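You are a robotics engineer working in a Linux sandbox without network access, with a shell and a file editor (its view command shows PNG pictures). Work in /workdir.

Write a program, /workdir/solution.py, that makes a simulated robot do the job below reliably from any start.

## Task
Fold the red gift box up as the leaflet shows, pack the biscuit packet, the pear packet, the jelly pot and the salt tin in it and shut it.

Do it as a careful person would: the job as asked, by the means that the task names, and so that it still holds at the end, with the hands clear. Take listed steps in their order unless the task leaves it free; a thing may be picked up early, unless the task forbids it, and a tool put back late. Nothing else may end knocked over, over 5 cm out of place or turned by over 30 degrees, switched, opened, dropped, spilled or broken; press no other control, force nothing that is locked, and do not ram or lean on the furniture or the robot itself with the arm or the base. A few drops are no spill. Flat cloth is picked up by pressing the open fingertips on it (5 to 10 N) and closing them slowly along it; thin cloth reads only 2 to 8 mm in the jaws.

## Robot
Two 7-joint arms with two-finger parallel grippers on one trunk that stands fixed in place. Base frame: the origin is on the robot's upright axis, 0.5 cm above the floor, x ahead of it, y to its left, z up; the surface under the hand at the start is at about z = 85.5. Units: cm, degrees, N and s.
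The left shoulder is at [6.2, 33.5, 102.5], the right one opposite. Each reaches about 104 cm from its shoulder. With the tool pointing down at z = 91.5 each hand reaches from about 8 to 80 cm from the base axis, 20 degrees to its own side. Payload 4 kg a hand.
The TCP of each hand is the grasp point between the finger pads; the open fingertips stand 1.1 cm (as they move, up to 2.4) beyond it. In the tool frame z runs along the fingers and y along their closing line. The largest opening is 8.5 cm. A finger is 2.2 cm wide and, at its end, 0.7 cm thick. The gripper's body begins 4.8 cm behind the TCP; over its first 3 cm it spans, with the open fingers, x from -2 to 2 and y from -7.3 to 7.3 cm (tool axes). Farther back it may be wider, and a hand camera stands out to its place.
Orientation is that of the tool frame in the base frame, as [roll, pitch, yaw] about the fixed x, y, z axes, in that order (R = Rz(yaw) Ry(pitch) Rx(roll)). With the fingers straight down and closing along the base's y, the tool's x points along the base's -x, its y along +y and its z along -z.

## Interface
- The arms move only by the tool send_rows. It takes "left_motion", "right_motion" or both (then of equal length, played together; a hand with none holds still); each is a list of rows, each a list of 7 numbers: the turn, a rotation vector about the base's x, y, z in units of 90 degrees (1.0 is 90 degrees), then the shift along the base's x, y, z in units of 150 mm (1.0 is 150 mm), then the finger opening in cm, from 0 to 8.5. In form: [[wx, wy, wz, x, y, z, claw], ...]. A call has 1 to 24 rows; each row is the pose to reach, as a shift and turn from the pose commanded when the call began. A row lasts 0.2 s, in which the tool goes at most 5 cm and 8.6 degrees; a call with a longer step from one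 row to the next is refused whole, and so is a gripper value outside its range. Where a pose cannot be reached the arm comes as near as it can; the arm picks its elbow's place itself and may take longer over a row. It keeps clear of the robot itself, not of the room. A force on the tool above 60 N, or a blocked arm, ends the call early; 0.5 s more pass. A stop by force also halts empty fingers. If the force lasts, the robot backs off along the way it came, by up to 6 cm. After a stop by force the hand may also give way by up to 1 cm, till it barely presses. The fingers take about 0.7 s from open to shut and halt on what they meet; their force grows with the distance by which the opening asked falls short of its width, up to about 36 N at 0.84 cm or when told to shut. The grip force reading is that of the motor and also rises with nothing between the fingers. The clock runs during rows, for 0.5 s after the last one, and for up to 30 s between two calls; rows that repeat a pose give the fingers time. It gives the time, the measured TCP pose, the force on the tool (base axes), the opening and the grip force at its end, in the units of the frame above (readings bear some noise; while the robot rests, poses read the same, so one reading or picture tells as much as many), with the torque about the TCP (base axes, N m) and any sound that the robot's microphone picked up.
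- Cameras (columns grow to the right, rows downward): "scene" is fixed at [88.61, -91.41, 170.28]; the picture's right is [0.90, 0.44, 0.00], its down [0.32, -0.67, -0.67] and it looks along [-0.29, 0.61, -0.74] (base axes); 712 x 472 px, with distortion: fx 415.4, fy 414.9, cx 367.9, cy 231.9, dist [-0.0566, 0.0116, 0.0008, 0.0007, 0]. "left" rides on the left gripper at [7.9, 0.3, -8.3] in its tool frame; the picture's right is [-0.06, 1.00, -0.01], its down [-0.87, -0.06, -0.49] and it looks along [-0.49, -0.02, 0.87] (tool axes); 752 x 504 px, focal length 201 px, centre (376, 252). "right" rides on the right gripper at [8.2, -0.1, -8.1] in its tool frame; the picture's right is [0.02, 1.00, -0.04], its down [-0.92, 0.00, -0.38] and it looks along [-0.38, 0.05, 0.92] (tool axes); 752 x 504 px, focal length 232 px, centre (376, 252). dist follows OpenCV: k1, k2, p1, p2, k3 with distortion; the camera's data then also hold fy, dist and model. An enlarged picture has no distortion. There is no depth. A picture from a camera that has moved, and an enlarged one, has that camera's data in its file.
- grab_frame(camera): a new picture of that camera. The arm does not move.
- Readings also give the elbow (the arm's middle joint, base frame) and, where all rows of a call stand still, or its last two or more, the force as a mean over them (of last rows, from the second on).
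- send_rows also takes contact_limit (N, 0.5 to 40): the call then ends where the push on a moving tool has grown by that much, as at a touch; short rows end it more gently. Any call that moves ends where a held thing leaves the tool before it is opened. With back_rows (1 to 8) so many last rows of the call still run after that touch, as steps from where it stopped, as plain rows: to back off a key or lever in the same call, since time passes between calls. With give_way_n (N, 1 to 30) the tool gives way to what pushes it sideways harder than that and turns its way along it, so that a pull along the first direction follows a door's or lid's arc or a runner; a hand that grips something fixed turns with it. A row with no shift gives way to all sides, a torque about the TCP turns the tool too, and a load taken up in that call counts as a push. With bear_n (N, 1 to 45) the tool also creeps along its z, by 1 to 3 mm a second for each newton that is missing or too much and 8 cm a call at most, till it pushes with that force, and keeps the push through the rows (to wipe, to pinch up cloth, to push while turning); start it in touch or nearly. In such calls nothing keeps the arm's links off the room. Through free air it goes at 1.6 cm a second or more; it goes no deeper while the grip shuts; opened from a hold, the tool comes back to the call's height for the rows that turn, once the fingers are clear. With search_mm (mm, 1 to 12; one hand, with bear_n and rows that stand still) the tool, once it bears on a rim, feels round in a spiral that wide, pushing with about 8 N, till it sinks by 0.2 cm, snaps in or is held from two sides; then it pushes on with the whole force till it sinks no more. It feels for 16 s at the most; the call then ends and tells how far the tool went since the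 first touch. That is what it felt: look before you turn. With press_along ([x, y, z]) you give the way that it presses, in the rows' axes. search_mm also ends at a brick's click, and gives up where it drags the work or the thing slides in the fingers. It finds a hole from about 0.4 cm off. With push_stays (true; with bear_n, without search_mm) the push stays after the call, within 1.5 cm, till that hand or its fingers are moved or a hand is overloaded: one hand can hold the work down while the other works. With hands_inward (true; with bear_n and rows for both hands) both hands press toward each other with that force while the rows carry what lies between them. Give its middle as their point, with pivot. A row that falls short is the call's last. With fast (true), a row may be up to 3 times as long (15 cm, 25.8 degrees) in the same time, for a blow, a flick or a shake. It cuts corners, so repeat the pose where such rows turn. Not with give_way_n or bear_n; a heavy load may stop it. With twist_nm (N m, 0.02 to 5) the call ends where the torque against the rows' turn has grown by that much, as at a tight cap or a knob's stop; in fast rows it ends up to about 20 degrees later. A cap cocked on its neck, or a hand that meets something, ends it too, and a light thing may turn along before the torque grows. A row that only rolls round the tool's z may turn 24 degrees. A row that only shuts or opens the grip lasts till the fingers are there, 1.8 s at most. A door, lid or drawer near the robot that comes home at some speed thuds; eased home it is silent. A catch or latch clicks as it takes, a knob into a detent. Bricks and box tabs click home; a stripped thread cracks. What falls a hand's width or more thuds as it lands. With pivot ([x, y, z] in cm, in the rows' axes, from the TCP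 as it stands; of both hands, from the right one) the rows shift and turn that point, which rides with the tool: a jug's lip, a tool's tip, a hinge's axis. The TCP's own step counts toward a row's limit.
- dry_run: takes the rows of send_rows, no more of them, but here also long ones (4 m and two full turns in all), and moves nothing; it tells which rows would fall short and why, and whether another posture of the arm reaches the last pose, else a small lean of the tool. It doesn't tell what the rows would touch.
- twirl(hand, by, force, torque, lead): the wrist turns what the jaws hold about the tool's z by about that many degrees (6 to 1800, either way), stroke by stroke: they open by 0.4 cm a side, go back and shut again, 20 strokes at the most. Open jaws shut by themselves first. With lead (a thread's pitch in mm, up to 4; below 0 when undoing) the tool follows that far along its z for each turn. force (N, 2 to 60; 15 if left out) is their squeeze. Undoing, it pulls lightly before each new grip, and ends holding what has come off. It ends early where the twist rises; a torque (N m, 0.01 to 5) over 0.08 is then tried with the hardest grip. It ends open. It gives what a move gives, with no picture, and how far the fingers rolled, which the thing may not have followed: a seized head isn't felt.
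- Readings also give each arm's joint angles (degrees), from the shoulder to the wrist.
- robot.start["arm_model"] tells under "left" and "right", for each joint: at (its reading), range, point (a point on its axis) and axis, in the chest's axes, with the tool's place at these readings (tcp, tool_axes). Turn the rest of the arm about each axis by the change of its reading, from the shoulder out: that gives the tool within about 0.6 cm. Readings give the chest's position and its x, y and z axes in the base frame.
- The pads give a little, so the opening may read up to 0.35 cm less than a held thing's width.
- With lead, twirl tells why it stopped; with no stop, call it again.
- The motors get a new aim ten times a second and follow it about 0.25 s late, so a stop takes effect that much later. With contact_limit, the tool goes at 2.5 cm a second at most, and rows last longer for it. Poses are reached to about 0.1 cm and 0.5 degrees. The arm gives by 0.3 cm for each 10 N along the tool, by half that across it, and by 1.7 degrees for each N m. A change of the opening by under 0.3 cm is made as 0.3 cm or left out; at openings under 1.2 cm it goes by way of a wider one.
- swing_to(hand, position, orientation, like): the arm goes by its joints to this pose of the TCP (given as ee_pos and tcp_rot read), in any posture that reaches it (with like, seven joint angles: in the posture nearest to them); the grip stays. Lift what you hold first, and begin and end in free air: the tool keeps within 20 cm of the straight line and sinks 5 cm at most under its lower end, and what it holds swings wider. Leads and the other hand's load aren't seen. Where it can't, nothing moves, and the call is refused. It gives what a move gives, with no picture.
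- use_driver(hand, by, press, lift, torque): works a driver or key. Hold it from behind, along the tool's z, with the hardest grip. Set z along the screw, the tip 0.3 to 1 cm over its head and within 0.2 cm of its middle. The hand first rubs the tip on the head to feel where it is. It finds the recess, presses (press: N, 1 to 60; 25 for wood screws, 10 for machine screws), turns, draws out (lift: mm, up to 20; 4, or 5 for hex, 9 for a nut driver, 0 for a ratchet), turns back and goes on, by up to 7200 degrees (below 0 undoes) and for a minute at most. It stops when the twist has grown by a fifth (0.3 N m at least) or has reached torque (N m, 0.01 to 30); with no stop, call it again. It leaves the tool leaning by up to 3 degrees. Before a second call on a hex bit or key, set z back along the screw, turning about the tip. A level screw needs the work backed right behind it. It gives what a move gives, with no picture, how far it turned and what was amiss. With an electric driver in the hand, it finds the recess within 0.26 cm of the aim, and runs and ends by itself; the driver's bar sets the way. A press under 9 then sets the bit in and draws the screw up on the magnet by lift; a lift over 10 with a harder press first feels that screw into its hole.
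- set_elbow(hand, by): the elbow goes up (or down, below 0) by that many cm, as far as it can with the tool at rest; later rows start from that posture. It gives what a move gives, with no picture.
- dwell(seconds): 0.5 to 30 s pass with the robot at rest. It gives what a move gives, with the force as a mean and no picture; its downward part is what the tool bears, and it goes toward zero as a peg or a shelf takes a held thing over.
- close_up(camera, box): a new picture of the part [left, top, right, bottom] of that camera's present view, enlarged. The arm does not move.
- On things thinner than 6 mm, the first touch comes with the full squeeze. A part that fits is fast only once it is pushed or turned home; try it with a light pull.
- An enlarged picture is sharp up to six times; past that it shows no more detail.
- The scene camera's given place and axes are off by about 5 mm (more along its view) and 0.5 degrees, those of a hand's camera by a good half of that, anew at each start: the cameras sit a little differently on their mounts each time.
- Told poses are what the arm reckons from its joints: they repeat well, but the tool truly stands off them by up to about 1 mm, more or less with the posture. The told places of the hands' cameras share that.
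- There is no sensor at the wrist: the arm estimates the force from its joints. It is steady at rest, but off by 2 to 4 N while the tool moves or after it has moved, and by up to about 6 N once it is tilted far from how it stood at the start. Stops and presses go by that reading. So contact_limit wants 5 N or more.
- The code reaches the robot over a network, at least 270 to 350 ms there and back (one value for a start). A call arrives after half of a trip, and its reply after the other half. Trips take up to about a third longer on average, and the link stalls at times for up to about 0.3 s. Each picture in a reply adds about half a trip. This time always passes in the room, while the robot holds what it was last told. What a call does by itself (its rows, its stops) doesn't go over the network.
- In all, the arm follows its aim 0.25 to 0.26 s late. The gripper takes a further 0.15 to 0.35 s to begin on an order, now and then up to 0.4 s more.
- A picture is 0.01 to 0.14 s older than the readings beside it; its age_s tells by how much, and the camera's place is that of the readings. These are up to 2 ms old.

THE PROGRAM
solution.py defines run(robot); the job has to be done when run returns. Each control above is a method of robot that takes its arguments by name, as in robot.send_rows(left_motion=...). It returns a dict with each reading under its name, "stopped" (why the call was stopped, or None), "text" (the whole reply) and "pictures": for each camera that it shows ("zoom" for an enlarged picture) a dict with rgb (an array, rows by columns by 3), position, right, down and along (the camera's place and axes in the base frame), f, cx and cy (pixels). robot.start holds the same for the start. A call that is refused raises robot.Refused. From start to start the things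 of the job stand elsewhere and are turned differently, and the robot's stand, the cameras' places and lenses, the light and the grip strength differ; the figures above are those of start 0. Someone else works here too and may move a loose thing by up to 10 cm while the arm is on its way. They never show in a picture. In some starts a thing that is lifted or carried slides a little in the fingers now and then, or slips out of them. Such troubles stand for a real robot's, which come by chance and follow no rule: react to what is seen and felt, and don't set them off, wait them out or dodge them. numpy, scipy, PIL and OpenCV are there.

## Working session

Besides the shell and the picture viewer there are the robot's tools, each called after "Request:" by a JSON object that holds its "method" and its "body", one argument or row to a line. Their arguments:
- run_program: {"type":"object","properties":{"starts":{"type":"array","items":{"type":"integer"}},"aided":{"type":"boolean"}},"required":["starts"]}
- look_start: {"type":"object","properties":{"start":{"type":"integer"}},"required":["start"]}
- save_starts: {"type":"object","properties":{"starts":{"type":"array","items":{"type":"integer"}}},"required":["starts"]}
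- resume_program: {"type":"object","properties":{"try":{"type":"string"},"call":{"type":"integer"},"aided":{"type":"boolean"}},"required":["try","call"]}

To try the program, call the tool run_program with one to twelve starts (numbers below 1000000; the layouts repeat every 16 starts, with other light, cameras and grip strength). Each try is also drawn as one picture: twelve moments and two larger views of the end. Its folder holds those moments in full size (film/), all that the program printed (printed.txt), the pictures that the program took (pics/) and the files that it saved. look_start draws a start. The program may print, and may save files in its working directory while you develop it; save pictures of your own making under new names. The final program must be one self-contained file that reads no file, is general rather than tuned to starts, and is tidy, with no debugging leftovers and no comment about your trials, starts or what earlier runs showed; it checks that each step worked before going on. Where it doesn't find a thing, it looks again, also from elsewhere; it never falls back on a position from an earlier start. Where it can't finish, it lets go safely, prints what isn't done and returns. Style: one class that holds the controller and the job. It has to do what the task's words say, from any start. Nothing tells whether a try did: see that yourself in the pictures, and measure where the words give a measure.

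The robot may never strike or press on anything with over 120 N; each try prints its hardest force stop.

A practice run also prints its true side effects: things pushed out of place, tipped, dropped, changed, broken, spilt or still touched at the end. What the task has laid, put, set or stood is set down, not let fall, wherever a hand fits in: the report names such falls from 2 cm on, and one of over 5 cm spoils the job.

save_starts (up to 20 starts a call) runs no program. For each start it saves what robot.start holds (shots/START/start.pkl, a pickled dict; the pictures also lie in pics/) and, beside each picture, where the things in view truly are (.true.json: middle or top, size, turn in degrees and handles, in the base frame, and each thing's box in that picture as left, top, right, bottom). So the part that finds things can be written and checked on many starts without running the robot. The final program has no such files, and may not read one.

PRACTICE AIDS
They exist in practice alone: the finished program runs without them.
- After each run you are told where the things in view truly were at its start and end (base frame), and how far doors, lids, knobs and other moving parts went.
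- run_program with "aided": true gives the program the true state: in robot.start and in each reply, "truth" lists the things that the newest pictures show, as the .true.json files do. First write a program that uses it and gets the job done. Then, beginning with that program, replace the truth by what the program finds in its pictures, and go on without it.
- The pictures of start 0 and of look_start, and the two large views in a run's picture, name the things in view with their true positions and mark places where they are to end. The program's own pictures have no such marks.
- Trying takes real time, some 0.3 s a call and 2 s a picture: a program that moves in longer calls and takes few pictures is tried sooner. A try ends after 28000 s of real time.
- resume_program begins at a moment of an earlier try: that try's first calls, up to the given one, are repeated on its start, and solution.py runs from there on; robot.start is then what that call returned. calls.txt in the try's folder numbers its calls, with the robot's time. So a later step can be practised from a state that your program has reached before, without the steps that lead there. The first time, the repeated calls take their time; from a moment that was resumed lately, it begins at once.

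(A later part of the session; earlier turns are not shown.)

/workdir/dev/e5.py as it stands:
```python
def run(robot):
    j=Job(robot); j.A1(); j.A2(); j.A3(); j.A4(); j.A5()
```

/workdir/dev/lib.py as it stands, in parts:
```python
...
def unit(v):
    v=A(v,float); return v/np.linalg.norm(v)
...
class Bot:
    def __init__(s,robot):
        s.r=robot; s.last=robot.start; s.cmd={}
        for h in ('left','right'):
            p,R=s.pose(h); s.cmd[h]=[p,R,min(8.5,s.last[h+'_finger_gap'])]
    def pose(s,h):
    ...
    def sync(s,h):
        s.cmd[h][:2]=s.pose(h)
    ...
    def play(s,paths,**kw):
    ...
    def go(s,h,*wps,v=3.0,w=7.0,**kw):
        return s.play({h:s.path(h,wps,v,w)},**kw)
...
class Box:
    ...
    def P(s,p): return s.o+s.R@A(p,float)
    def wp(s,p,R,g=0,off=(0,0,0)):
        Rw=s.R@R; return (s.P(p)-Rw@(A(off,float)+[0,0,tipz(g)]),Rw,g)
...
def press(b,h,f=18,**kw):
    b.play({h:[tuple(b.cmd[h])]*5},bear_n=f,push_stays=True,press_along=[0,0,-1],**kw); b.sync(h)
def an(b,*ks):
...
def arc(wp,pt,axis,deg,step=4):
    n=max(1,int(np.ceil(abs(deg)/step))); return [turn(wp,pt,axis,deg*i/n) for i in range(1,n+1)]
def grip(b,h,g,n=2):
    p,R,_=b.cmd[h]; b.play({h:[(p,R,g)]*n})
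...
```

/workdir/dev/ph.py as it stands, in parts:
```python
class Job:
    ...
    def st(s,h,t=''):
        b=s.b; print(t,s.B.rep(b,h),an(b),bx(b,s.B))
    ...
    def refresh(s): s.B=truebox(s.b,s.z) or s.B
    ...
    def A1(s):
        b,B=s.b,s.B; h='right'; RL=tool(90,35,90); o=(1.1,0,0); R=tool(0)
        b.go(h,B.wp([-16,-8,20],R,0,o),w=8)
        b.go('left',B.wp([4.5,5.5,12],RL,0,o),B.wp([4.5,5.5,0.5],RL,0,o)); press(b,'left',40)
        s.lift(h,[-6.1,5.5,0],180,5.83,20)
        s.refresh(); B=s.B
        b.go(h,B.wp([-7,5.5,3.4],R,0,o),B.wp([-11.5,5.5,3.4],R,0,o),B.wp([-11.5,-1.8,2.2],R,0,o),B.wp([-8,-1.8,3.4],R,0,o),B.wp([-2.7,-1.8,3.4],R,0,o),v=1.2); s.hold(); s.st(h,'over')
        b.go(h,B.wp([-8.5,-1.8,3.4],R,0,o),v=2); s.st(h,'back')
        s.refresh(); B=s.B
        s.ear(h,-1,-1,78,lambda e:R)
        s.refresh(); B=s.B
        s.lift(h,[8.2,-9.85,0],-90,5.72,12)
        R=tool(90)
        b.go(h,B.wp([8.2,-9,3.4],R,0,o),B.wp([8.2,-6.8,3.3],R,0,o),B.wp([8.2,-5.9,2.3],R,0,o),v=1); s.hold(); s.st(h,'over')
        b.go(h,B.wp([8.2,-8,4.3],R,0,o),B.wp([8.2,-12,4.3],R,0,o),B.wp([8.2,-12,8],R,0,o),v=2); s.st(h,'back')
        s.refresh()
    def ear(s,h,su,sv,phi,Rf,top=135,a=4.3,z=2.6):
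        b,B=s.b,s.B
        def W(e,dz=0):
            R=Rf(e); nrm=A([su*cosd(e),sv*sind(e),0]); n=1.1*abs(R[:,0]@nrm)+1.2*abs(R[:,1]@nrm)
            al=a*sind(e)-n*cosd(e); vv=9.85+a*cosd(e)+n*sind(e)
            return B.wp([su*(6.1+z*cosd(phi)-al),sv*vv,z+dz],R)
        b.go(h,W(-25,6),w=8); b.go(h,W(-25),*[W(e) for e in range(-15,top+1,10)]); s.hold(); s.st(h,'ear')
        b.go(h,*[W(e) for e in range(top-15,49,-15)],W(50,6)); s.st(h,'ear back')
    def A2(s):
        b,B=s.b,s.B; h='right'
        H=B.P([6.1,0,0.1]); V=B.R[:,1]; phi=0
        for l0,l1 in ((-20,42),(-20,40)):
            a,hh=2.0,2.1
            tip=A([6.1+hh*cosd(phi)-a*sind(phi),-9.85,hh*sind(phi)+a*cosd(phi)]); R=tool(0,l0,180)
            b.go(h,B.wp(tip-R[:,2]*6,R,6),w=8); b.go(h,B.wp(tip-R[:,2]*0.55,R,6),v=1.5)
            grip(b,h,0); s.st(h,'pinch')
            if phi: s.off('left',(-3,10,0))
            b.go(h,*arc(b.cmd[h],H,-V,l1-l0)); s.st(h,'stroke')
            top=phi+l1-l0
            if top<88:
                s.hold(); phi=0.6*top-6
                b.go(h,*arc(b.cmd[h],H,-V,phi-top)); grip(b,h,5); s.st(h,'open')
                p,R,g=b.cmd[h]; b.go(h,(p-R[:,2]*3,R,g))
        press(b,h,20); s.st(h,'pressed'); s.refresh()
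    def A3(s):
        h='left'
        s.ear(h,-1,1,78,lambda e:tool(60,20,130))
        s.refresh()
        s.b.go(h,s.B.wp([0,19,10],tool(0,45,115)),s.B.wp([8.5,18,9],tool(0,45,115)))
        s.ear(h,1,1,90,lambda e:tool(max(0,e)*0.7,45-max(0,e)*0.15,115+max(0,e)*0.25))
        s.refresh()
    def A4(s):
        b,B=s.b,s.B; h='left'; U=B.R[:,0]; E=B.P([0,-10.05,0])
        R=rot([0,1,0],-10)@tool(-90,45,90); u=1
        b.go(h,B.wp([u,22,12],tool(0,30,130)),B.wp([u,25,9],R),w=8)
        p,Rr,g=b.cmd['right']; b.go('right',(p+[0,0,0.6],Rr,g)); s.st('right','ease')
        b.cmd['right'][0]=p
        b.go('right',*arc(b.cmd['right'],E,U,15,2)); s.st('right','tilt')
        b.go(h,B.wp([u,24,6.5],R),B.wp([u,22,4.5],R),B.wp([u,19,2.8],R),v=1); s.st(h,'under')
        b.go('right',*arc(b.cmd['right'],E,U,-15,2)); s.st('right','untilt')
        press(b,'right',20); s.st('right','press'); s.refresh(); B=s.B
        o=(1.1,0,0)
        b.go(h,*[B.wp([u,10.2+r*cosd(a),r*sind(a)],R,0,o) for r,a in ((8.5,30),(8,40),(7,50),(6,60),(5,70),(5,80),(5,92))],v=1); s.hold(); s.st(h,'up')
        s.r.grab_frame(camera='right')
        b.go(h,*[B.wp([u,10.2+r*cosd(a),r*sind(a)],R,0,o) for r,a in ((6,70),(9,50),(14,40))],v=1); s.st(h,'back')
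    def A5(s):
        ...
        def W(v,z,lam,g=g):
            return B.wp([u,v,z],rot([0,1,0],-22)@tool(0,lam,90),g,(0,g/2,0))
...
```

```bash
cd /workdir && head -26 runs/027_start0/printed.txt; tail -30 runs/027_start0/calls.txt | tr '\n' ';'; ls runs/027_start0/pics; cat > mont.py <<'EOF'
import sys
from PIL import Image
fs=sys.argv[2:]; n=int(sys.argv[1])
ims=[Image.open(f).convert('RGB') for f in fs]; w=1300//n if n>1 else ims[0].width; hh=int(w*ims[0].height/ims[0].width)
M=Image.new('RGB',(w*n,hh*((len(ims)+n-1)//n)))
for i,im in enumerate(ims): M.paste(im.resize((w,hh),Image.LANCZOS),(i%n*w,i//n*hh))
M.save('/workdir/pics/m.png')
EOF
python3 mont.py 2 $(ls runs/027_start0/pics/*.png | tail -2)
```

```text
pre r[-11.99, 5.54, 0.03] F[-19.4, 0.0, 10.5] g0.0  box[0.9, -0.1, 0.1] -1 t0
lift r[-9.87, 5.47, 3.74] F[0.2, 0.5, 1.1] g0.0 FW=5.4 box[1.1, -0.1, 0.1] -1 t0
pre r[-11.74, 5.59, 0.04] F[-20.6, -0.7, 12.6] g0.0 FW=5.4 box[1.1, -0.1, 0.1] -1 t0
lift r[-9.98, 5.6, 3.66] F[-4.6, 0.2, 1.4] g0.0 FW=47.1 box[1.1, -0.1, 0.1] -1 t0
over r[-3.8, -1.79, 3.45] F[-1.4, 0.2, 2.5] g0.0 FW=136.5 box[0.0, 0.0, 0.1] 0 t0
back r[-9.59, -1.8, 3.41] F[1.1, -0.2, -0.1] g0.0 FW=80.4 box[0.0, 0.0, 0.1] 0 t0
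ear r[-2.45, -7.93, 2.59] F[1.1, -0.1, 0.5] g0.0 FW=78.9 RFE=134 box[0.0, -0.1, 0.1] 0 t0
ear back r[-4.36, -13.88, 8.68] F[-0.8, -0.7, 0.5] g0.0 FW=77.1 RFE=79 box[0.0, -0.1, 0.1] 0 t0
pre r[8.28, -16.59, 0.02] F[-1.0, -10.9, 7.5] g0.0  box[0.0, 0.0, 0.1] 0 t0
lift r[8.26, -15.15, 3.83] F[-1.0, -6.7, 5.0] g0.0 RBE=42 box[0.0, 0.0, 0.1] 0 t0
over r[8.24, -7.01, 2.28] F[1.9, -1.1, 0.3] g0.0 FW=77.1 RBE=152.2 box[0.0, 0.0, 0.1] 0 t0
back r[8.21, -13.09, 8.0] F[-0.1, 0.2, 0.7] g0.0 FW=77.1 RBE=90.1 box[0.0, 0.0, 0.1] 0 t0
pinch r[8.24, -9.8, 2.04] F[0.3, 1.7, 0.5] g0.22 FW=77.1 RBE=89.8 box[0.0, 0.0, 0.1] 0 t0
stroke r[5.48, -9.83, 2.88] F[2.8, 0.7, 0.1] g0.22 BW=61.1 RFE=79 RBE=90.2 box[0.0, 0.0, 0.1] 0 t0
open r[6.88, -9.8, 3.09] F[-0.8, -0.0, 0.5] g5.0 BW=28.1 RFE=79 RBE=89.8 box[-0.1, -0.0, 0.1] 0 t0
pinch r[6.87, -9.88, 2.79] F[0.9, -3.1, 1.3] g0.22 BW=28.1 RFE=79 RBE=90 box[-0.1, -0.0, 0.1] 0 t0
stroke r[4.25, -9.87, 2.29] F[-0.5, -0.3, 6.6] g0.22 FW=77.1 BW=88.4 RFE=79 RBE=89.2 LID=-1.5 LW=-1.3 box[0.1, 0.1, 0.1] -1 t0
pressed r[4.23, -9.86, 2.27] F[-5.8, -1.3, 19.8] g0.22 FW=77.1 BW=89.3 RFE=79 RBE=89.4 LID=-1.5 LW=-1.3 box[0.1, 0.1, 0.1] -1 t0
ear l[-2.66, 7.75, 2.6] F[0.5, 1.1, 0.8] g0.0 FW=77.3 LFE=136.1 RFE=79 RBE=88.9 box[0.3, 0.1, 0.1] 0 t0
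ear back l[-4.21, 13.57, 8.58] F[0.2, -0.8, 1.7] g0.0 BW=89.7 LFE=79.3 RFE=79 RBE=89.1 LW=-1.3 box[0.3, 0.1, 0.1] 0 t0
ear l[2.3, 9.2, 2.46] F[-2.7, 17.6, 2.9] g0.0 LFE=79.1 RFE=78.7 LBE=142.7 RBE=101.5 RO=0.8 LW=-28.5 box[-1.4, -2.4, 0.1] 10 t0
ear back l[3.67, 13.54, 8.56] F[1.1, -0.1, 1.8] g0.0 BW=90.6 RFE=78.7 LBE=84.3 RBE=99.1 RO=0.8 LW=-16.3 box[-1.3, -1.5, 0.1] 9 t0
ease r[4.15, -9.27, 2.22] F[-0.2, -3.1, 10.6] g0.22 FW=77.1 BW=89.8 RFE=78.7 RBE=99.9 RO=0.8 LID=-1.4 box[-0.4, 0.1, 0.1] 2 t0
tilt r[4.08, -9.72, 2.29] F[0.2, 1.7, 4.9] g0.22 BW=90.1 RFE=78.7 RBE=99.9 RO=15 LID=-1.4 box[-0.5, -0.1, 2.7] 2 t15
under l[1.03, 18.87, 2.75] F[2.0, 0.6, 3.2] g0.0 BW=90.2 RFE=78.7 RBE=100 RO=15.2 box[-0.5, -0.1, 2.7] 2 t15
untilt r[4.04, -9.22, 2.25] F[-0.1, -2.3, 10.4] g0.22 BW=89.7 RFE=78.7 LBE=84.3 RBE=100.4 LO=21.3 RO=3.3 LT=7.9 LI=7.3 box[-0.5, 0.2, 0.2] 2 t1
51 178.1 s dwell;52 181.6 s send_rows;53 186.4 s send_rows;54 187.5 s send_rows;55 189.9 s send_rows;56 193.6 s send_rows;57 196.0 s send_rows;58 197.8 s send_rows;59 201.4 s send_rows;60 210.2 s dwell;61 210.6 s grab_frame;62 214.3 s send_rows;63 218.1 s send_rows;64 221.3 s send_rows;65 223.8 s send_rows;66 225.0 s send_rows;67 226.3 s send_rows;68 227.6 s send_rows;69 228.6 s send_rows;70 228.9 s grab_frame;71 231.1 s send_rows;72 232.9 s send_rows;73 234.7 s send_rows;74 236.7 s send_rows;75 238.4 s send_rows;76 239.7 s send_rows;77 241.4 s send_rows;78 243.2 s send_rows;79 243.5 s grab_frame;80 245.3 s send_rows;000_left.json
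000_left.png
000_right.json
000_right.png
000_scene.json
000_scene.png
085_right.json
085_right.png
096_right.json
096_right.png
106_right.json
106_right.png
```

View /workdir/pics/m.png

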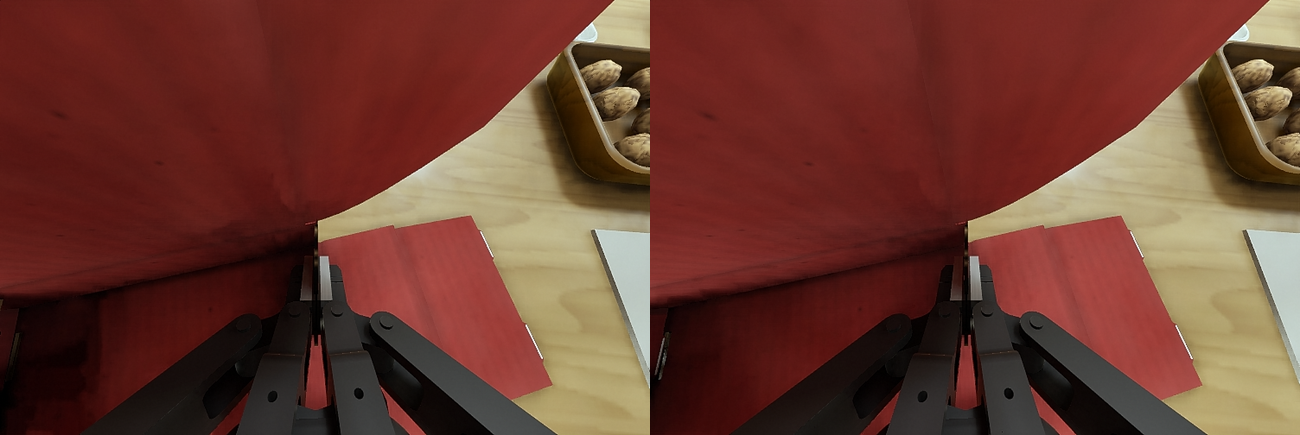

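```bash
cd /workdir && cat > dev/e6.py <<'EOF'
def run(robot):
    j=Job(robot); b,B=j.b,j.B; h='left'
    j.st(h,'start'); p,R,g=b.cmd[h]
    for dz in (0.4,0.8,1.2,1.6):
        b.go(h,(p-[0,0,dz],R,0.3),v=0.2); j.st(h,dz)
    grip(b,h,3); j.st(h,'open')
EOF
cat dev/lib.py dev/ph.py dev/e6.py > solution.py
```

```text
(no output)
```

Request:
{"method": "resume_program", "body": {
  "try": "027_start0",
  "call": 79,
  "aided": true
}}

```text
start 0: the program ran to its end; ended at 252 s after 5 calls; force stops 0; side effects: gift box right back ear is still touched; gift box left inner is still touched; picture: runs/028_start0/film.png
truly, at the start (base frame, cm): red gift box middle [51.0, -11.0, 85.6], turned -90.0 degrees; biscuit packet middle [57.9, 25.7, 88.0], turned 13.0 degrees; red gift box inside top [51.4, -11.0, 85.7], turned -90.0 degrees; pear packet middle [58.0, 16.9, 87.9], turned 37.0 degrees; jelly pot middle [49.5, 16.2, 88.5], turned 45.0 degrees; salt tin middle [47.8, 25.2, 88.0], turned 12.0 degrees; red gift box front wall middle [42.0, -11.0, 85.6], turned to 0.0 degrees (shut 90.0, open 0.0); red gift box left front ear middle [42.2, 1.6, 85.6], turned to -0.0 degrees (shut 90.0, open 0.0); red gift box right front ear middle [42.1, -23.5, 85.6], turned to -0.0 degrees (shut 90.0, open 0.0); red gift box left outer wall middle [51.1, 2.0, 85.6], turned to 0.0 degrees (shut 90.0, open 0.0); red gift box right outer wall middle [50.9, -24.0, 85.6], turned to 0.0 degrees (shut 90.0, open 0.0); red gift box left wall top middle [51.1, 5.1, 85.6], turned to 0.0 degrees (shut 90.0, open 0.0); red gift box right wall top middle [50.9, -27.1, 85.6], turned to 0.0 degrees (shut 90.0, open 0.0); red gift box left inner wall middle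 [51.1, 8.2, 85.6], turned to 0.0 degrees (shut 90.0, open 0.0); red gift box back wall middle [60.0, -11.1, 85.6], turned to -0.0 degrees (shut 90.0, open 0.0); red gift box right inner wall middle [50.9, -30.2, 85.6], turned to 0.0 degrees (shut 90.0, open 0.0)
truly, at the end (base frame, cm): red gift box middle [50.5, -12.5, 85.6], turned -79.0 degrees; biscuit packet middle [57.9, 25.7, 88.0], turned 13.0 degrees; red gift box inside top [50.9, -12.5, 85.7], turned -79.0 degrees; pear packet middle [58.0, 16.9, 87.9], turned 37.0 degrees; jelly pot middle [49.5, 16.2, 88.5], turned 45.0 degrees; salt tin middle [47.8, 25.2, 88.0], turned 12.0 degrees; red gift box left outer wall middle [48.5, -2.6, 88.5], turned to 89.7 degrees (shut 90.0, open 0.0); red gift box left inner wall middle [48.7, -3.7, 89.0], turned to 118.1 degrees (shut 90.0, open 0.0); red gift box right back ear middle [55.6, -21.0, 88.3], turned to 102.0 degrees (shut 90.0, open 0.0); red gift box left wall top middle [48.6, -2.8, 91.6], turned to 47.6 degrees (shut 90.0, open 0.0); red gift box left back ear middle [51.8, -2.2, 88.3], turned to 89.6 degrees (shut 90.0, open 0.0); red gift box left front ear middle [44.9, -3.6, 88.7], turned to 89.5 degrees (shut 90.0, open 0.0); red gift box right outer wall middle [53.0, -25.3, 85.8], turned to 3.3 degrees (shut 90.0, open 0.0); red gift box right front ear middle [48.8, -23.4, 88.7], turned to 78.7 degrees (shut 90.0, open 0.0); red gift box right wall top middle [53.6, -28.3, 86.0], turned to -0.0 degrees (shut 90.0, open 0.0); red gift box right lid wing middle [58.6, -22.6, 97.6], turned to 0.0 degrees (shut 90.0, open 0.0)
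truly, parts that move: red gift box front wall turns from 90 (shut) to 0 (open) degrees: 0 at the start, 0 to 136.9 on the way, 77.1 at the end; red gift box left front ear turns from 90 (shut) to 0 (open) degrees: -0 at the start, -0 to 143.5 on the way, 89.5 at the end; red gift box right front ear turns from 90 (shut) to 0 (open) degrees: -0 at the start, -0 to 134.2 on the way, 78.7 at the end; red gift box left outer wall turns from 90 (shut) to 0 (open) degrees: 0 at the start, 0 to 90.5 on the way, 89.7 at the end; red gift box right outer wall turns from 90 (shut) to 0 (open) degrees: 0 at the start, 0 to 15.2 on the way, 3.3 at the end; red gift box left wall top turns from 90 (shut) to 0 (open) degrees: 0 at the start, 0 to 55.7 on the way, 47.6 at the end; red gift box right wall top turns from 90 (shut) to 0 (open) degrees: 0 at the start, 0 to 0 on the way, -0 at the end; red gift box left inner wall turns from 90 (shut) to 0 (open) degrees: 0 at the start, 0 to 125 on the way, 118.1 at the end
start l[1.52, 9.81, 2.1] F[0.3, -3.6, 0.4] g0.68 LFE=90 RFE=78.7 LBE=89.9 RBE=102 LO=90.4 RO=3.3 LT=54.5 LI=125 box[0.0, 0.0, 0.1] 0 t0
0.4 l[1.54, 9.81, 2.01] F[-1.2, -2.4, 6.2] g0.68 LFE=90 RFE=78.7 LBE=90 RBE=101.9 LO=90.4 RO=3.3 LT=54.8 LI=124.8 box[0.0, 0.0, 0.1] 0 t0
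0.8 l[1.54, 9.81, 2.01] F[-2.8, -0.6, 13.1] g0.68 LFE=90 RFE=78.7 LBE=90 RBE=101.9 LO=90.4 RO=3.3 LT=55.2 LI=124.4 box[0.0, 0.0, 0.1] 0 t0
1.2 l[1.58, 9.81, 1.82] F[-3.2, -0.3, 15.8] g0.68 LFE=90 RFE=78.7 LBE=90 RBE=101.9 LO=90.4 RO=3.3 LT=55.5 LI=124.1 box[0.0, 0.0, 0.1] 0 t0
1.6 l[1.65, 9.83, 1.4] F[-1.9, 0.4, 16.2] g0.68 LFE=90 RFE=78.7 LBE=89.9 RBE=101.9 LO=90.4 RO=3.3 LT=55.7 LI=123.9 box[0.0, 0.0, 0.1] 0 t0
open l[1.51, 9.84, 1.44] F[-0.7, -2.6, -0.2] g2.95 LFE=89.5 RFE=78.7 LBE=89.6 RBE=102 LO=89.7 RO=3.3 LT=47.7 LI=118.1 box[0.0, 0.0, 0.1] 0 t0
```

```bash
cd /workdir && python3 - <<'EOF'
s=open('dev/lib.py').read()
s=s.replace("""    b.play({h:[tuple(b.cmd[h])]*5},bear_n=f,push_stays=True,press_along=[0,0,-1],**kw); b.sync(h)""",
"""    rad=unit(b.cmd[h][0][:2]-[6,33.5 if h=='left' else -33.5])
    b.play({h:[tuple(b.cmd[h])]*5},bear_n=f,push_stays=True,press_along=unit([*(-0.35*rad),-1]).tolist(),**kw); b.sync(h)""")
open('dev/lib.py','w').write(s)
s=open('dev/ph.py').read()
s=s.replace("B.wp([-2.7,-1.8,3.4],R,0,o),v=1.2)","B.wp([-2.7,-1.8,3.4],R,0,o),B.wp([-1.85,-1.8,2.1],R,0,o),v=1.2)")
s=s.replace("b.go(h,B.wp([-8.5,-1.8,3.4],R,0,o),v=2)","b.go(h,B.wp([-3.5,-1.8,4],R,0,o),B.wp([-8.5,-1.8,4],R,0,o),B.wp([-8.5,-1.8,8],R,0,o),v=2)")
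s=s.replace("s.ear(h,-1,-1,78,","s.ear(h,-1,-1,90,").replace("s.ear(h,-1,1,78,","s.ear(h,-1,1,90,").replace("top=135","top=155")
s=s.replace("b.go(h,W(-25,6),w=8); b.go(h,W(-25),*[W(e) for e in range(-15,top+1,10)])","e0=-25 if su>0 else -55\n        b.go(h,W(e0,6),w=8); b.go(h,*[W(e) for e in range(e0,top+1,10)])")
s=s.replace("((-20,42),(-20,40))","((-20,42),(-25,41))").replace("press(b,h,20)","press(b,h,35)").replace("press(b,'right',20)","press(b,'right',35)")
s=s.replace("press(b,'left',40)","press(b,'left',40); s.st('left','hold')")
s=s.replace("p,Rr,g=b.cmd['right']; b.go('right',(p+[0,0,0.6],Rr,g))","p,Rr,g=b.cmd['right']; b.go('right',(p+[0.6,0.15,1.8],Rr,g))")
open('dev/ph.py','w').write(s)
EOF
cat dev/lib.py dev/ph.py dev/e5.py > solution.py
```

```text
(no output)
```

Request:
{"method": "run_program", "body": {
  "starts": [0],
  "aided": true
}}

```text
start 0: the program ran to its end; ended at 240 s after 75 calls; force stops 0; side effects: gift box right back ear is still touched; gift box left inner is still touched; picture: runs/029_start0/film.png
truly, at the start (base frame, cm): red gift box middle [51.0, -11.0, 85.6], turned -90.0 degrees; biscuit packet middle [57.9, 25.7, 88.0], turned 13.0 degrees; red gift box inside top [51.4, -11.0, 85.7], turned -90.0 degrees; pear packet middle [58.0, 16.9, 87.9], turned 37.0 degrees; jelly pot middle [49.5, 16.2, 88.5], turned 45.0 degrees; salt tin middle [47.8, 25.2, 88.0], turned 12.0 degrees; red gift box front wall middle [42.0, -11.0, 85.6], turned to 0.0 degrees (shut 90.0, open 0.0); red gift box left front ear middle [42.2, 1.6, 85.6], turned to -0.0 degrees (shut 90.0, open 0.0); red gift box right front ear middle [42.1, -23.5, 85.6], turned to -0.0 degrees (shut 90.0, open 0.0); red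 gift box left outer wall middle [51.1, 2.0, 85.6], turned to 0.0 degrees (shut 90.0, open 0.0); red gift box right outer wall middle [50.9, -24.0, 85.6], turned to 0.0 degrees (shut 90.0, open 0.0); red gift box left wall top middle [51.1, 5.1, 85.6], turned to 0.0 degrees (shut 90.0, open 0.0); red gift box right wall top middle [50.9, -27.1, 85.6], turned to 0.0 degrees (shut 90.0, open 0.0); red gift box left inner wall middle [51.1, 8.2, 85.6], turned to 0.0 degrees (shut 90.0, open 0.0); red gift box back wall middle [60.0, -11.1, 85.6], turned to -0.0 degrees (shut 90.0, open 0.0); red gift box right inner wall middle [50.9, -30.2, 85.6], turned to 0.0 degrees (shut 90.0, open 0.0)
truly, at the end (base frame, cm): red gift box middle [50.7, -10.8, 85.8], turned -91.0 degrees; biscuit packet middle [57.9, 25.7, 88.0], turned 13.0 degrees; red gift box inside top [51.1, -10.8, 85.9], turned -91.0 degrees; pear packet middle [58.0, 16.9, 87.9], turned 37.0 degrees; jelly pot middle [49.5, 16.2, 88.5], turned 45.0 degrees; salt tin middle [47.8, 25.2, 88.0], turned 12.0 degrees; red gift box right back ear middle [53.8, -20.8, 88.3], turned to 89.0 degrees (shut 90.0, open 0.0); red gift box left inner wall middle [50.9, -1.7, 89.2], turned to 121.9 degrees (shut 90.0, open 0.0); red gift box left outer wall middle [50.9, -0.8, 88.8], turned to 90.3 degrees (shut 90.0, open 0.0); red gift box left wall top middle [50.9, -1.0, 91.9], turned to 46.3 degrees (shut 90.0, open 0.0); red gift box left back ear middle [54.2, -1.1, 88.6], turned to 89.8 degrees (shut 90.0, open 0.0); red gift box left front ear middle [47.4, -1.0, 88.8], turned to 89.8 degrees (shut 90.0, open 0.0); red gift box right outer wall middle [50.5, -23.8, 85.7], turned to 3.2 degrees (shut 90.0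, open 0.0); red gift box right front ear middle [47.0, -20.7, 88.5], turned to 89.0 degrees (shut 90.0, open 0.0); red gift box right wall top middle [50.4, -26.9, 85.9], turned to 0.3 degrees (shut 90.0, open 0.0); red gift box right lid wing middle [56.4, -22.5, 97.6], turned to 0.0 degrees (shut 90.0, open 0.0)
truly, parts that move: red gift box front wall turns from 90 (shut) to 0 (open) degrees: 0 at the start, 0 to 153 on the way, 85.4 at the end; red gift box left front ear turns from 90 (shut) to 0 (open) degrees: -0 at the start, -41 to 148.6 on the way, 89.8 at the end; red gift box right front ear turns from 90 (shut) to 0 (open) degrees: -0 at the start, -41 to 152 on the way, 89 at the end; red gift box left outer wall turns from 90 (shut) to 0 (open) degrees: 0 at the start, -1.8 to 90.5 on the way, 90.3 at the end; red gift box right outer wall turns from 90 (shut) to 0 (open) degrees: 0 at the start, 0 to 15.1 on the way, 3.2 at the end; red gift box left wall top turns from 90 (shut) to 0 (open) degrees: 0 at the start, 0 to 51.9 on the way, 46.3 at the end; red gift box right wall top turns from 90 (shut) to 0 (open) degrees: 0 at the start, 0 to 0.3 on the way, 0.3 at the end; red gift box left inner wall turns from 90 (shut) to 0 (open) degrees: 0 at the start, 0 to 136.5 on the way, 121.9 at the end
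I=7 box[-0.2, -0.0, 0.2] 1 t1
press r[4.11, -9.86, 1.57] F[-2.7, -4.7, 39.7] g0.22 BW=91.8 RFE=89 RBE=88.6 LO=19.5 RO=3.3 LT=7.7 LI=7 box[-0.2, -0.0, 0.3] 1 t1
up l[1.02, 10.78, 4.26] F[3.3, 3.8, 2.9] g0.0 LFE=89.6 RFE=89 LBE=89.6 RBE=88.8 LO=90 RO=3.4 LT=4 LI=1 LW=-4 box[0.0, 0.0, 0.3] 0 t1
back l[1.13, 21.53, 8.19] F[1.0, 1.3, 1.6] g0.0 FW=85.4 BW=91.8 RFE=89 RBE=88.8 RO=3.4 LW=-4 box[0.0, 0.0, 0.2] 0 t1
up l[1.38, 13.23, 8.87] F[1.4, 1.1, 1.9] g4.25 RFE=89 LBE=89.6 RBE=88.8 LO=89.3 RO=3.4 LT=4 LI=1 LW=-3.7 box[0.0, 0.0, 0.2] 0 t1
70 l[1.43, 10.78, 8.77] F[1.3, 1.2, 1.7] g4.21 LFE=89.6 RFE=89 LBE=89.6 RBE=88.8 LO=90 RO=3.5 LT=14.5 LI=10.6 LW=-4.6 box[0.0, 0.0, 0.3] 0 t1
50 l[1.41, 9.52, 8.08] F[2.0, 2.2, 2.8] g4.25 LFE=89.7 RFE=89 LBE=89.7 RBE=88.8 LO=90.2 RO=3.5 LT=24.2 LI=22 LW=-4.5 box[0.0, 0.0, 0.3] 0 t1
30 l[1.37, 8.71, 7.07] F[1.7, 2.3, 4.1] g4.25 LFE=89.9 RFE=89 LBE=89.9 RBE=88.8 LO=90.4 RO=3.5 LT=26.1 LI=41.5 LW=-4 box[0.0, 0.0, 0.2] 0 t1
10 l[1.35, 8.22, 5.82] F[1.2, 4.2, 5.9] g4.28 LFE=90.2 RFE=89 LBE=90 RBE=88.8 LO=90.4 RO=3.5 LT=26.2 LI=63.1 LW=-3.5 box[0.0, 0.0, 0.1] 0 t0
0 l[1.34, 8.19, 5.15] F[1.0, 3.5, 5.8] g4.25 LFE=90.4 RFE=89 LBE=90.4 RBE=88.8 LO=90.4 RO=3.5 LT=26.1 LI=72.4 LW=-3.3 box[0.0, 0.0, 0.1] 0 t0
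20 l[1.22, 8.15, 4.08] F[0.6, -1.2, 3.5] g4.25 LFE=90.5 RFE=89 LBE=90.7 RBE=88.8 LO=90.4 RO=3.5 LT=26.1 LI=90.7 LW=-3.3 box[0.0, 0.0, 0.1] 0 t0
10 l[1.14, 8.08, 3.38] F[-0.3, -0.3, 1.9] g4.25 LFE=90.4 RFE=89 LBE=90.6 RBE=88.8 LO=90.5 RO=3.5 LT=25.9 LI=101.4 LW=-3.4 box[-0.0, 0.1, 0.1] 0 t0
0 l[1.0, 8.04, 2.69] F[0.8, -1.0, 2.7] g4.28 LFE=90.7 RFE=89 LBE=91.5 RBE=88.8 LO=90.4 RO=3.2 LT=25.8 LI=109.4 box[-0.0, 0.1, 0.1] 0 t0
3.4 l[1.0, 8.47, 2.14] F[0.0, -2.2, 1.0] g3.46 LFE=90.4 RFE=89 LBE=90.8 RBE=88.8 LO=90.4 RO=3.1 LT=25.5 LI=120.5 box[-0.0, 0.1, 0.2] 0 t1
2.6 l[0.99, 8.96, 2.16] F[0.6, -0.6, 0.3] g2.45 LFE=91 RFE=89 LBE=92.7 RBE=88.8 LO=90.5 RO=3.1 LT=25.4 LI=130.5 box[-0.0, 0.1, 0.2] 0 t1
1.8 l[0.94, 9.29, 2.17] F[0.3, 0.4, 1.6] g1.76 LFE=90.1 RFE=89 LBE=90 RBE=88.9 LO=90.5 RO=3.2 LT=26.8 LI=136.5 box[-0.1, 0.1, 0.2] 0 t1
1.2 l[0.94, 9.49, 2.15] F[-1.1, -2.2, 1.3] g1.37 LFE=90.1 RFE=89 LBE=90.1 RBE=88.9 LO=90.5 RO=3.2 LT=35.5 LI=133.5 box[-0.1, 0.1, 0.2] 0 t1
0.3 l[0.96, 9.87, 2.11] F[-0.1, -0.7, 1.4] g0.65 LFE=89.9 RFE=89 LBE=89.9 RBE=88.8 LO=90.5 RO=3.2 LT=51.3 LI=128.1 box[-0.1, 0.1, 0.2] 0 t1
open l[0.93, 9.76, 2.26] F[0.4, -1.2, 0.7] g3.02 LFE=89.8 RFE=89 LBE=89.8 RBE=89 LO=90.3 RO=3.2 LT=46.6 LI=122 box[-0.1, 0.1, 0.3] 0 t1
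```

```bash
cd /workdir && head -26 $(./last)/printed.txt
```

```text
hold l[4.32, 4.74, 0.77] F[2.8, 0.0, 31.4] g0.0  box[0.0, 0.0, 0.1] 0 t0
pre r[-12.94, 5.58, 0.05] F[-20.6, -0.2, 10.4] g0.0  box[0.0, 0.0, 0.1] 0 t0
lift r[-11.49, 5.56, 3.83] F[-9.8, -1.7, 6.5] g0.0 FW=41.2 box[0.0, 0.0, 0.1] 0 t0
over r[-3.01, -1.77, 2.29] F[-4.7, -0.5, 6.0] g0.0 FW=153 LFE=-41 RFE=-41 box[0.0, 0.0, 0.1] 0 t0
back r[-9.54, -1.82, 7.92] F[1.0, 0.5, -1.1] g0.0 FW=90.7 LFE=-19.9 RFE=-19.9 box[0.0, 0.0, 0.1] 0 t0
ear r[-2.86, -6.61, 2.58] F[1.7, 1.2, 1.2] g0.0 FW=84.6 LFE=-19.9 RFE=151.4 box[0.1, 0.0, 0.1] 0 t0
ear back r[-3.84, -13.8, 8.55] F[1.1, 0.9, -0.6] g0.0 FW=83.8 LFE=-19.9 RFE=89.4 box[0.1, 0.0, 0.1] 0 t0
pre r[8.36, -16.56, -0.0] F[-1.7, -10.7, 6.6] g0.0 FW=83.8 box[0.0, 0.0, 0.1] 0 t0
lift r[8.33, -15.14, 3.83] F[-0.7, -7.0, 6.0] g0.0 FW=83.8 RBE=42 box[0.0, 0.0, 0.1] 0 t0
over r[8.25, -6.96, 2.26] F[0.3, -0.9, 3.1] g0.0 FW=83.8 RFE=89.3 RBE=152.7 box[0.0, 0.0, 0.1] 0 t0
back r[8.25, -13.04, 7.96] F[0.6, -0.1, 0.7] g0.0 FW=83.8 LFE=-19.9 RBE=90.6 box[0.0, 0.0, 0.1] 0 t0
pinch r[8.23, -9.79, 1.98] F[0.3, 1.8, 0.4] g0.22 FW=83.8 RFE=89.3 RBE=89.5 box[0.0, 0.0, 0.1] 0 t0
stroke r[5.53, -9.78, 2.84] F[2.4, 1.0, 0.6] g0.22 BW=61.6 RFE=89.3 RBE=90.2 box[0.0, 0.0, 0.1] 0 t0
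open r[6.86, -9.81, 3.09] F[0.3, -0.6, -0.4] g5.08 FW=83.8 BW=28.4 RFE=89.3 RBE=89.8 box[-0.1, 0.1, 0.1] 0 t0
pinch r[6.72, -9.83, 2.62] F[0.2, 2.1, 1.6] g0.22 FW=83.8 BW=28.4 RFE=89.3 RBE=89.6 box[-0.1, 0.1, 0.1] 0 t0
stroke r[3.86, -9.76, 2.05] F[0.7, -0.2, 4.1] g0.22 FW=83.8 BW=91.8 RFE=89.3 RBE=88.9 RO=0.6 LID=-1.2 LW=-1.3 box[-0.2, 0.2, 0.2] -1 t1
pressed r[3.91, -9.75, 1.94] F[0.8, -1.3, 35.0] g0.22 FW=83.8 BW=91.8 RFE=89.3 RBE=88.9 RO=1.9 LID=-1.2 LW=-1.3 box[-0.2, 0.2, 0.3] -1 t1
ear l[-2.84, 6.53, 2.54] F[0.8, 0.2, 0.4] g0.0 FW=83.7 BW=91.8 LFE=147.9 RFE=89.3 RBE=88.9 RO=2 box[0.0, 0.0, 0.2] 0 t1
ear back l[-3.73, 13.62, 8.61] F[0.1, -0.6, 0.6] g0.0 BW=91.8 LFE=87.6 RFE=89.3 RBE=88.9 RO=2 LW=-1.3 box[0.0, 0.0, 0.2] 0 t1
ear l[2.91, 6.54, 2.57] F[-1.8, -1.4, 1.7] g0.0 BW=91.8 LFE=87.6 RFE=89.2 LBE=149.1 RBE=88.7 LO=-1 RO=1.8 LW=0.9 box[0.1, -0.1, 0.2] -1 t1
ear back l[3.75, 13.62, 8.59] F[0.9, 0.5, 2.5] g0.0 BW=91.8 RFE=89.2 LBE=98.5 RBE=88.7 RO=1.8 LW=0.9 box[0.1, -0.1, 0.2] -1 t1
ease r[4.22, -9.8, 1.65] F[-0.3, -1.1, 3.7] g0.22 FW=85.7 BW=90 RFE=89.2 RBE=88.6 box[-0.2, -0.0, 0.1] 1 t0
tilt r[4.14, -10.27, 1.6] F[-0.9, -0.1, 2.9] g0.22 BW=90.1 RFE=89 RBE=88.1 RO=15.1 box[-0.3, -0.3, 2.7] 1 t15
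under l[0.98, 18.94, 2.8] F[1.0, 1.9, 2.7] g0.0 BW=90 RFE=89 RBE=88.1 RO=15.1 box[-0.3, -0.3, 2.7] 1 t15
untilt r[4.16, -9.86, 1.66] F[-1.5, -3.2, 4.6] g0.22 BW=90.1 RFE=89 RBE=88.5 LO=20.2 RO=3.2 LT=7.7 LI=7 box[-0.2, -0.0, 0.2] 1 t1
press r[4.11, -9.86, 1.57] F[-2.7, -4.7, 39.7] g0.22 BW=91.8 RFE=89 RBE=88.6 LO=19.5 RO=3.3 LT=7.7 LI=7 box[-0.2, -0.0, 0.3] 1 t1
```

```bash
cd /workdir && tail -24 runs/029_start0/calls.txt | head -8 | tr '\n' ';'; cat > dev/e6.py <<'EOF'
def run(robot):
    j=Job(robot,85.5); b,B=j.b,j.B; h='right'
    p,Rr,g=b.cmd['right']; b.go('right',(p+[0.6,0.15,1.8],Rr,g)); b.cmd['right'][0]=p; j.st(h,'ease')
    b.go(h,*arc(b.cmd[h],B.P([6.1,0,0.1]),B.R[:,1],3)); j.st(h,'back')
    press(b,h,15); j.st(h,'press'); j.refresh()
    j.A5()
EOF
cat dev/lib.py dev/ph.py dev/e6.py > solution.py
```

```text
52 191.8 s send_rows;53 193.7 s send_rows;54 197.1 s send_rows;55 205.9 s dwell;56 206.3 s grab_frame;57 210.7 s send_rows;58 214.3 s send_rows;59 217.6 s send_rows;
```

Request:
{"method": "resume_program", "body": {
  "try": "029_start0",
  "call": 57,
  "aided": true
}}

```text
start 0: the program ran to its end; ended at 246 s after 21 calls; force stops 0; side effects: gift box is still touched; gift box right back ear is still touched; gift box right side is still touched; gift box left inner is still touched; picture: runs/030_start0/film.png
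truly, at the start (base frame, cm): red gift box middle [51.0, -11.0, 85.6], turned -90.0 degrees; biscuit packet middle [57.9, 25.7, 88.0], turned 13.0 degrees; red gift box inside top [51.4, -11.0, 85.7], turned -90.0 degrees; pear packet middle [58.0, 16.9, 87.9], turned 37.0 degrees; jelly pot middle [49.5, 16.2, 88.5], turned 45.0 degrees; salt tin middle [47.8, 25.2, 88.0], turned 12.0 degrees; red gift box front wall middle [42.0, -11.0, 85.6], turned to 0.0 degrees (shut 90.0, open 0.0); red gift box left front ear middle [42.2, 1.6, 85.6], turned to -0.0 degrees (shut 90.0, open 0.0); red gift box right front ear middle [42.1, -23.5, 85.6], turned to -0.0 degrees (shut 90.0, open 0.0); red gift box left outer wall middle [51.1, 2.0, 85.6], turned to 0.0 degrees (shut 90.0, open 0.0); red gift box right outer wall middle [50.9, -24.0, 85.6], turned to 0.0 degrees (shut 90.0, open 0.0); red gift box left wall top middle [51.1, 5.1, 85.6], turned to 0.0 degrees (shut 90.0, open 0.0); red gift box right wall top middle [50.9, -27.1, 85.6], turned to 0.0 degrees (shut 90.0, open 0.0); red gift box left inner wall middle [51.1, 8.2, 85.6], turned to 0.0 degrees (shut 90.0, open 0.0); red gift box back wall middle [60.0, -11.1, 85.6], turned to -0.0 degrees (shut 90.0, open 0.0); red gift box right inner wall middle [50.9, -30.2, 85.6], turned to 0.0 degrees (shut 90.0, open 0.0)
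truly, at the end (base frame, cm): red gift box middle [50.4, -10.9, 85.6], turned -91.0 degrees; biscuit packet middle [57.9, 25.7, 88.0], turned 13.0 degrees; red gift box inside top [50.8, -10.9, 85.7], turned -91.0 degrees; pear packet middle [58.0, 16.9, 87.9], turned 37.0 degrees; jelly pot middle [49.5, 16.2, 88.5], turned 45.0 degrees; salt tin middle [47.8, 25.2, 88.0], turned 12.0 degrees; red gift box right back ear middle [54.0, -20.8, 88.7], turned to 88.6 degrees (shut 90.0, open 0.0); red gift box left inner wall middle [50.6, -2.0, 89.0], turned to 113.6 degrees (shut 90.0, open 0.0); red gift box left outer wall middle [50.6, -0.8, 88.5], turned to 89.6 degrees (shut 90.0, open 0.0); red gift box left wall top middle [50.6, -0.9, 91.6], turned to 49.6 degrees (shut 90.0, open 0.0); red gift box left back ear middle [54.4, -1.1, 88.7], turned to 89.5 degrees (shut 90.0, open 0.0); red gift box left front ear middle [47.1, -0.9, 88.5], turned to 89.5 degrees (shut 90.0, open 0.0); red gift box right outer wall middle [50.2, -23.9, 85.6], turned to 0.0 degrees (shut 90.0, open 0.0); red gift box right front ear middle [46.7, -20.7, 88.4], turned to 88.9 degrees (shut 90.0, open 0.0); red gift box right wall top middle [50.1, -27.0, 85.6], turned to 0.3 degrees (shut 90.0, open 0.0); red gift box right inner wall middle [50.1, -30.1, 85.6], turned to -0.0 degrees (shut 90.0, open 0.0)
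truly, parts that move: red gift box front wall turns from 90 (shut) to 0 (open) degrees: 0 at the start, 0 to 153 on the way, 88.1 at the end; red gift box left front ear turns from 90 (shut) to 0 (open) degrees: -0 at the start, -41 to 148.6 on the way, 89.5 at the end; red gift box right front ear turns from 90 (shut) to 0 (open) degrees: -0 at the start, -41 to 152 on the way, 88.9 at the end; red gift box left outer wall turns from 90 (shut) to 0 (open) degrees: 0 at the start, -1.8 to 90.5 on the way, 89.6 at the end; red gift box right outer wall turns from 90 (shut) to 0 (open) degrees: 0 at the start, 0 to 15.1 on the way, 0 at the end; red gift box left wall top turns from 90 (shut) to 0 (open) degrees: 0 at the start, 0 to 56.9 on the way, 49.6 at the end; red gift box right wall top turns from 90 (shut) to 0 (open) degrees: 0 at the start, 0 to 0.3 on the way, 0.3 at the end; red gift box left inner wall turns from 90 (shut) to 0 (open) degrees: 0 at the start, 0 to 122.7 on the way, 113.6 at the end
  ! stopped in row 1 (right hand): the held thing left the tool; the commanded pose is now the measured one
ease r[4.22, -9.9, 1.4] F[-0.3, -0.6, -0.2] g0.22 BW=63.3 RFE=89 RBE=89 RO=2.2 LT=4 LI=1 box[-0.3, -0.0, 0.1] 0 t0
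back r[4.24, -9.85, 1.57] F[-1.1, -0.4, -1.0] g0.22 BW=60.1 RFE=89 RBE=89.2 RO=2.2 LT=4 LI=1 box[-0.4, -0.0, 0.2] 0 t0
press r[3.82, -9.89, 0.88] F[-4.8, -0.9, 15.4] g0.22 FW=88.1 BW=74.6 RFE=88.9 RBE=88.7 RO=0.7 LT=4 LI=1 box[-0.4, -0.0, 0.1] 0 t0
up l[1.36, 13.3, 8.93] F[1.0, 0.0, 0.6] g4.25 LFE=88.9 RFE=88.9 LBE=88.4 RBE=88.6 LO=82.4 LT=7 LI=2.3 LW=-1 box[0.0, 0.0, 0.1] 0 t0
70 l[1.37, 10.88, 8.78] F[1.3, 0.7, 1.8] g4.25 LFE=90 RFE=88.9 LBE=91.4 RBE=88.7 LO=90.4 LT=14.1 LI=8.2 LW=-1 box[0.0, 0.0, 0.2] 0 t0
50 l[1.36, 9.72, 8.16] F[1.8, 2.1, 2.6] g4.25 LFE=90.1 RFE=88.9 LBE=93 RBE=88.8 LO=90.5 LT=28.5 LI=13.8 LW=-1 box[0.0, 0.0, 0.2] 0 t0
30 l[1.38, 8.77, 7.1] F[1.8, 1.6, 3.4] g4.25 LFE=90.1 RFE=88.9 LBE=96.3 RBE=88.6 LO=90.5 LT=49 LI=13.4 LW=-1 box[0.0, 0.0, 0.1] 0 t0
10 l[1.33, 8.31, 5.77] F[2.0, 0.6, 4.8] g4.28 LFE=90.1 RFE=88.9 LBE=95 RBE=88.6 LO=90.4 LT=41.4 LI=45.9 LW=-1 box[0.0, 0.0, 0.1] 0 t0
0 l[1.38, 8.31, 5.16] F[1.6, 1.1, 6.9] g4.28 LFE=90.1 RFE=88.9 LBE=93.9 RBE=88.6 LO=90.5 LT=34.9 LI=63.6 box[0.0, 0.0, 0.1] 0 t0
20 l[1.27, 8.31, 4.42] F[0.6, 0.9, 6.7] g4.28 LFE=90.1 RFE=88.9 LBE=91.9 RBE=88.6 LO=90.4 LT=24.1 LI=89.5 box[0.0, 0.0, 0.1] 0 t0
10 l[1.15, 8.08, 3.92] F[1.0, -0.9, 8.3] g4.28 LFE=90.1 RFE=88.9 LBE=91.3 RBE=88.6 LO=90.4 LT=20.6 LI=100.1 box[0.0, 0.0, 0.1] 0 t0
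0 l[1.08, 8.04, 3.29] F[-0.7, -2.2, 11.6] g4.32 LFE=89.6 RFE=88.9 LBE=89.9 RBE=88.6 LO=89.8 LT=22.5 LI=107.8 box[0.0, 0.0, 0.1] 0 t0
3.4 l[1.08, 8.34, 2.97] F[0.4, -4.4, 12.5] g3.71 LFE=89.6 RFE=88.9 LBE=89.5 RBE=88.6 LO=89.7 LT=24.8 LI=112.2 box[0.0, 0.0, 0.1] 0 t0
2.6 l[1.09, 8.66, 2.78] F[-0.2, -5.4, 10.5] g3.1 LFE=89.6 RFE=88.9 LBE=89.5 RBE=88.6 LO=89.8 LT=29 LI=115.6 box[0.0, 0.0, 0.1] 0 t0
1.8 l[1.09, 9.07, 2.62] F[1.0, -4.7, 6.7] g2.23 LFE=89.6 RFE=88.9 LBE=89.5 RBE=88.6 LO=89.8 LT=37.8 LI=117.9 box[0.0, 0.0, 0.1] 0 t0
1.2 l[1.07, 9.5, 2.36] F[2.7, -3.9, 2.5] g1.4 LFE=89.6 RFE=88.9 LBE=89.5 RBE=88.6 LO=89.8 LT=47.8 LI=120.2 box[0.0, 0.0, 0.1] 0 t0
0.3 l[1.03, 9.84, 2.23] F[1.7, -3.6, 1.0] g0.68 LFE=89.8 RFE=88.9 LBE=90.2 RBE=88.6 LO=90.2 LT=55.9 LI=122.7 box[0.0, 0.0, 0.1] 0 t0
open l[0.92, 9.89, 2.26] F[-1.7, -2.1, 0.3] g2.99 LFE=89.5 RFE=88.9 LBE=89.5 RBE=88.6 LO=89.6 LT=49.6 LI=113.6 box[0.0, 0.0, 0.1] 0 t0
```

```bash
cd /workdir && sed -i "s/min(8.5,s.last\[h+'_finger_gap'\])\]/0 if s.last[h+'_finger_gap']<1 else min(8.5,s.last[h+'_finger_gap'])]/" dev/lib.py && cat dev/lib.py dev/ph.py dev/e6.py > solution.py
```

```text
(no output)
```

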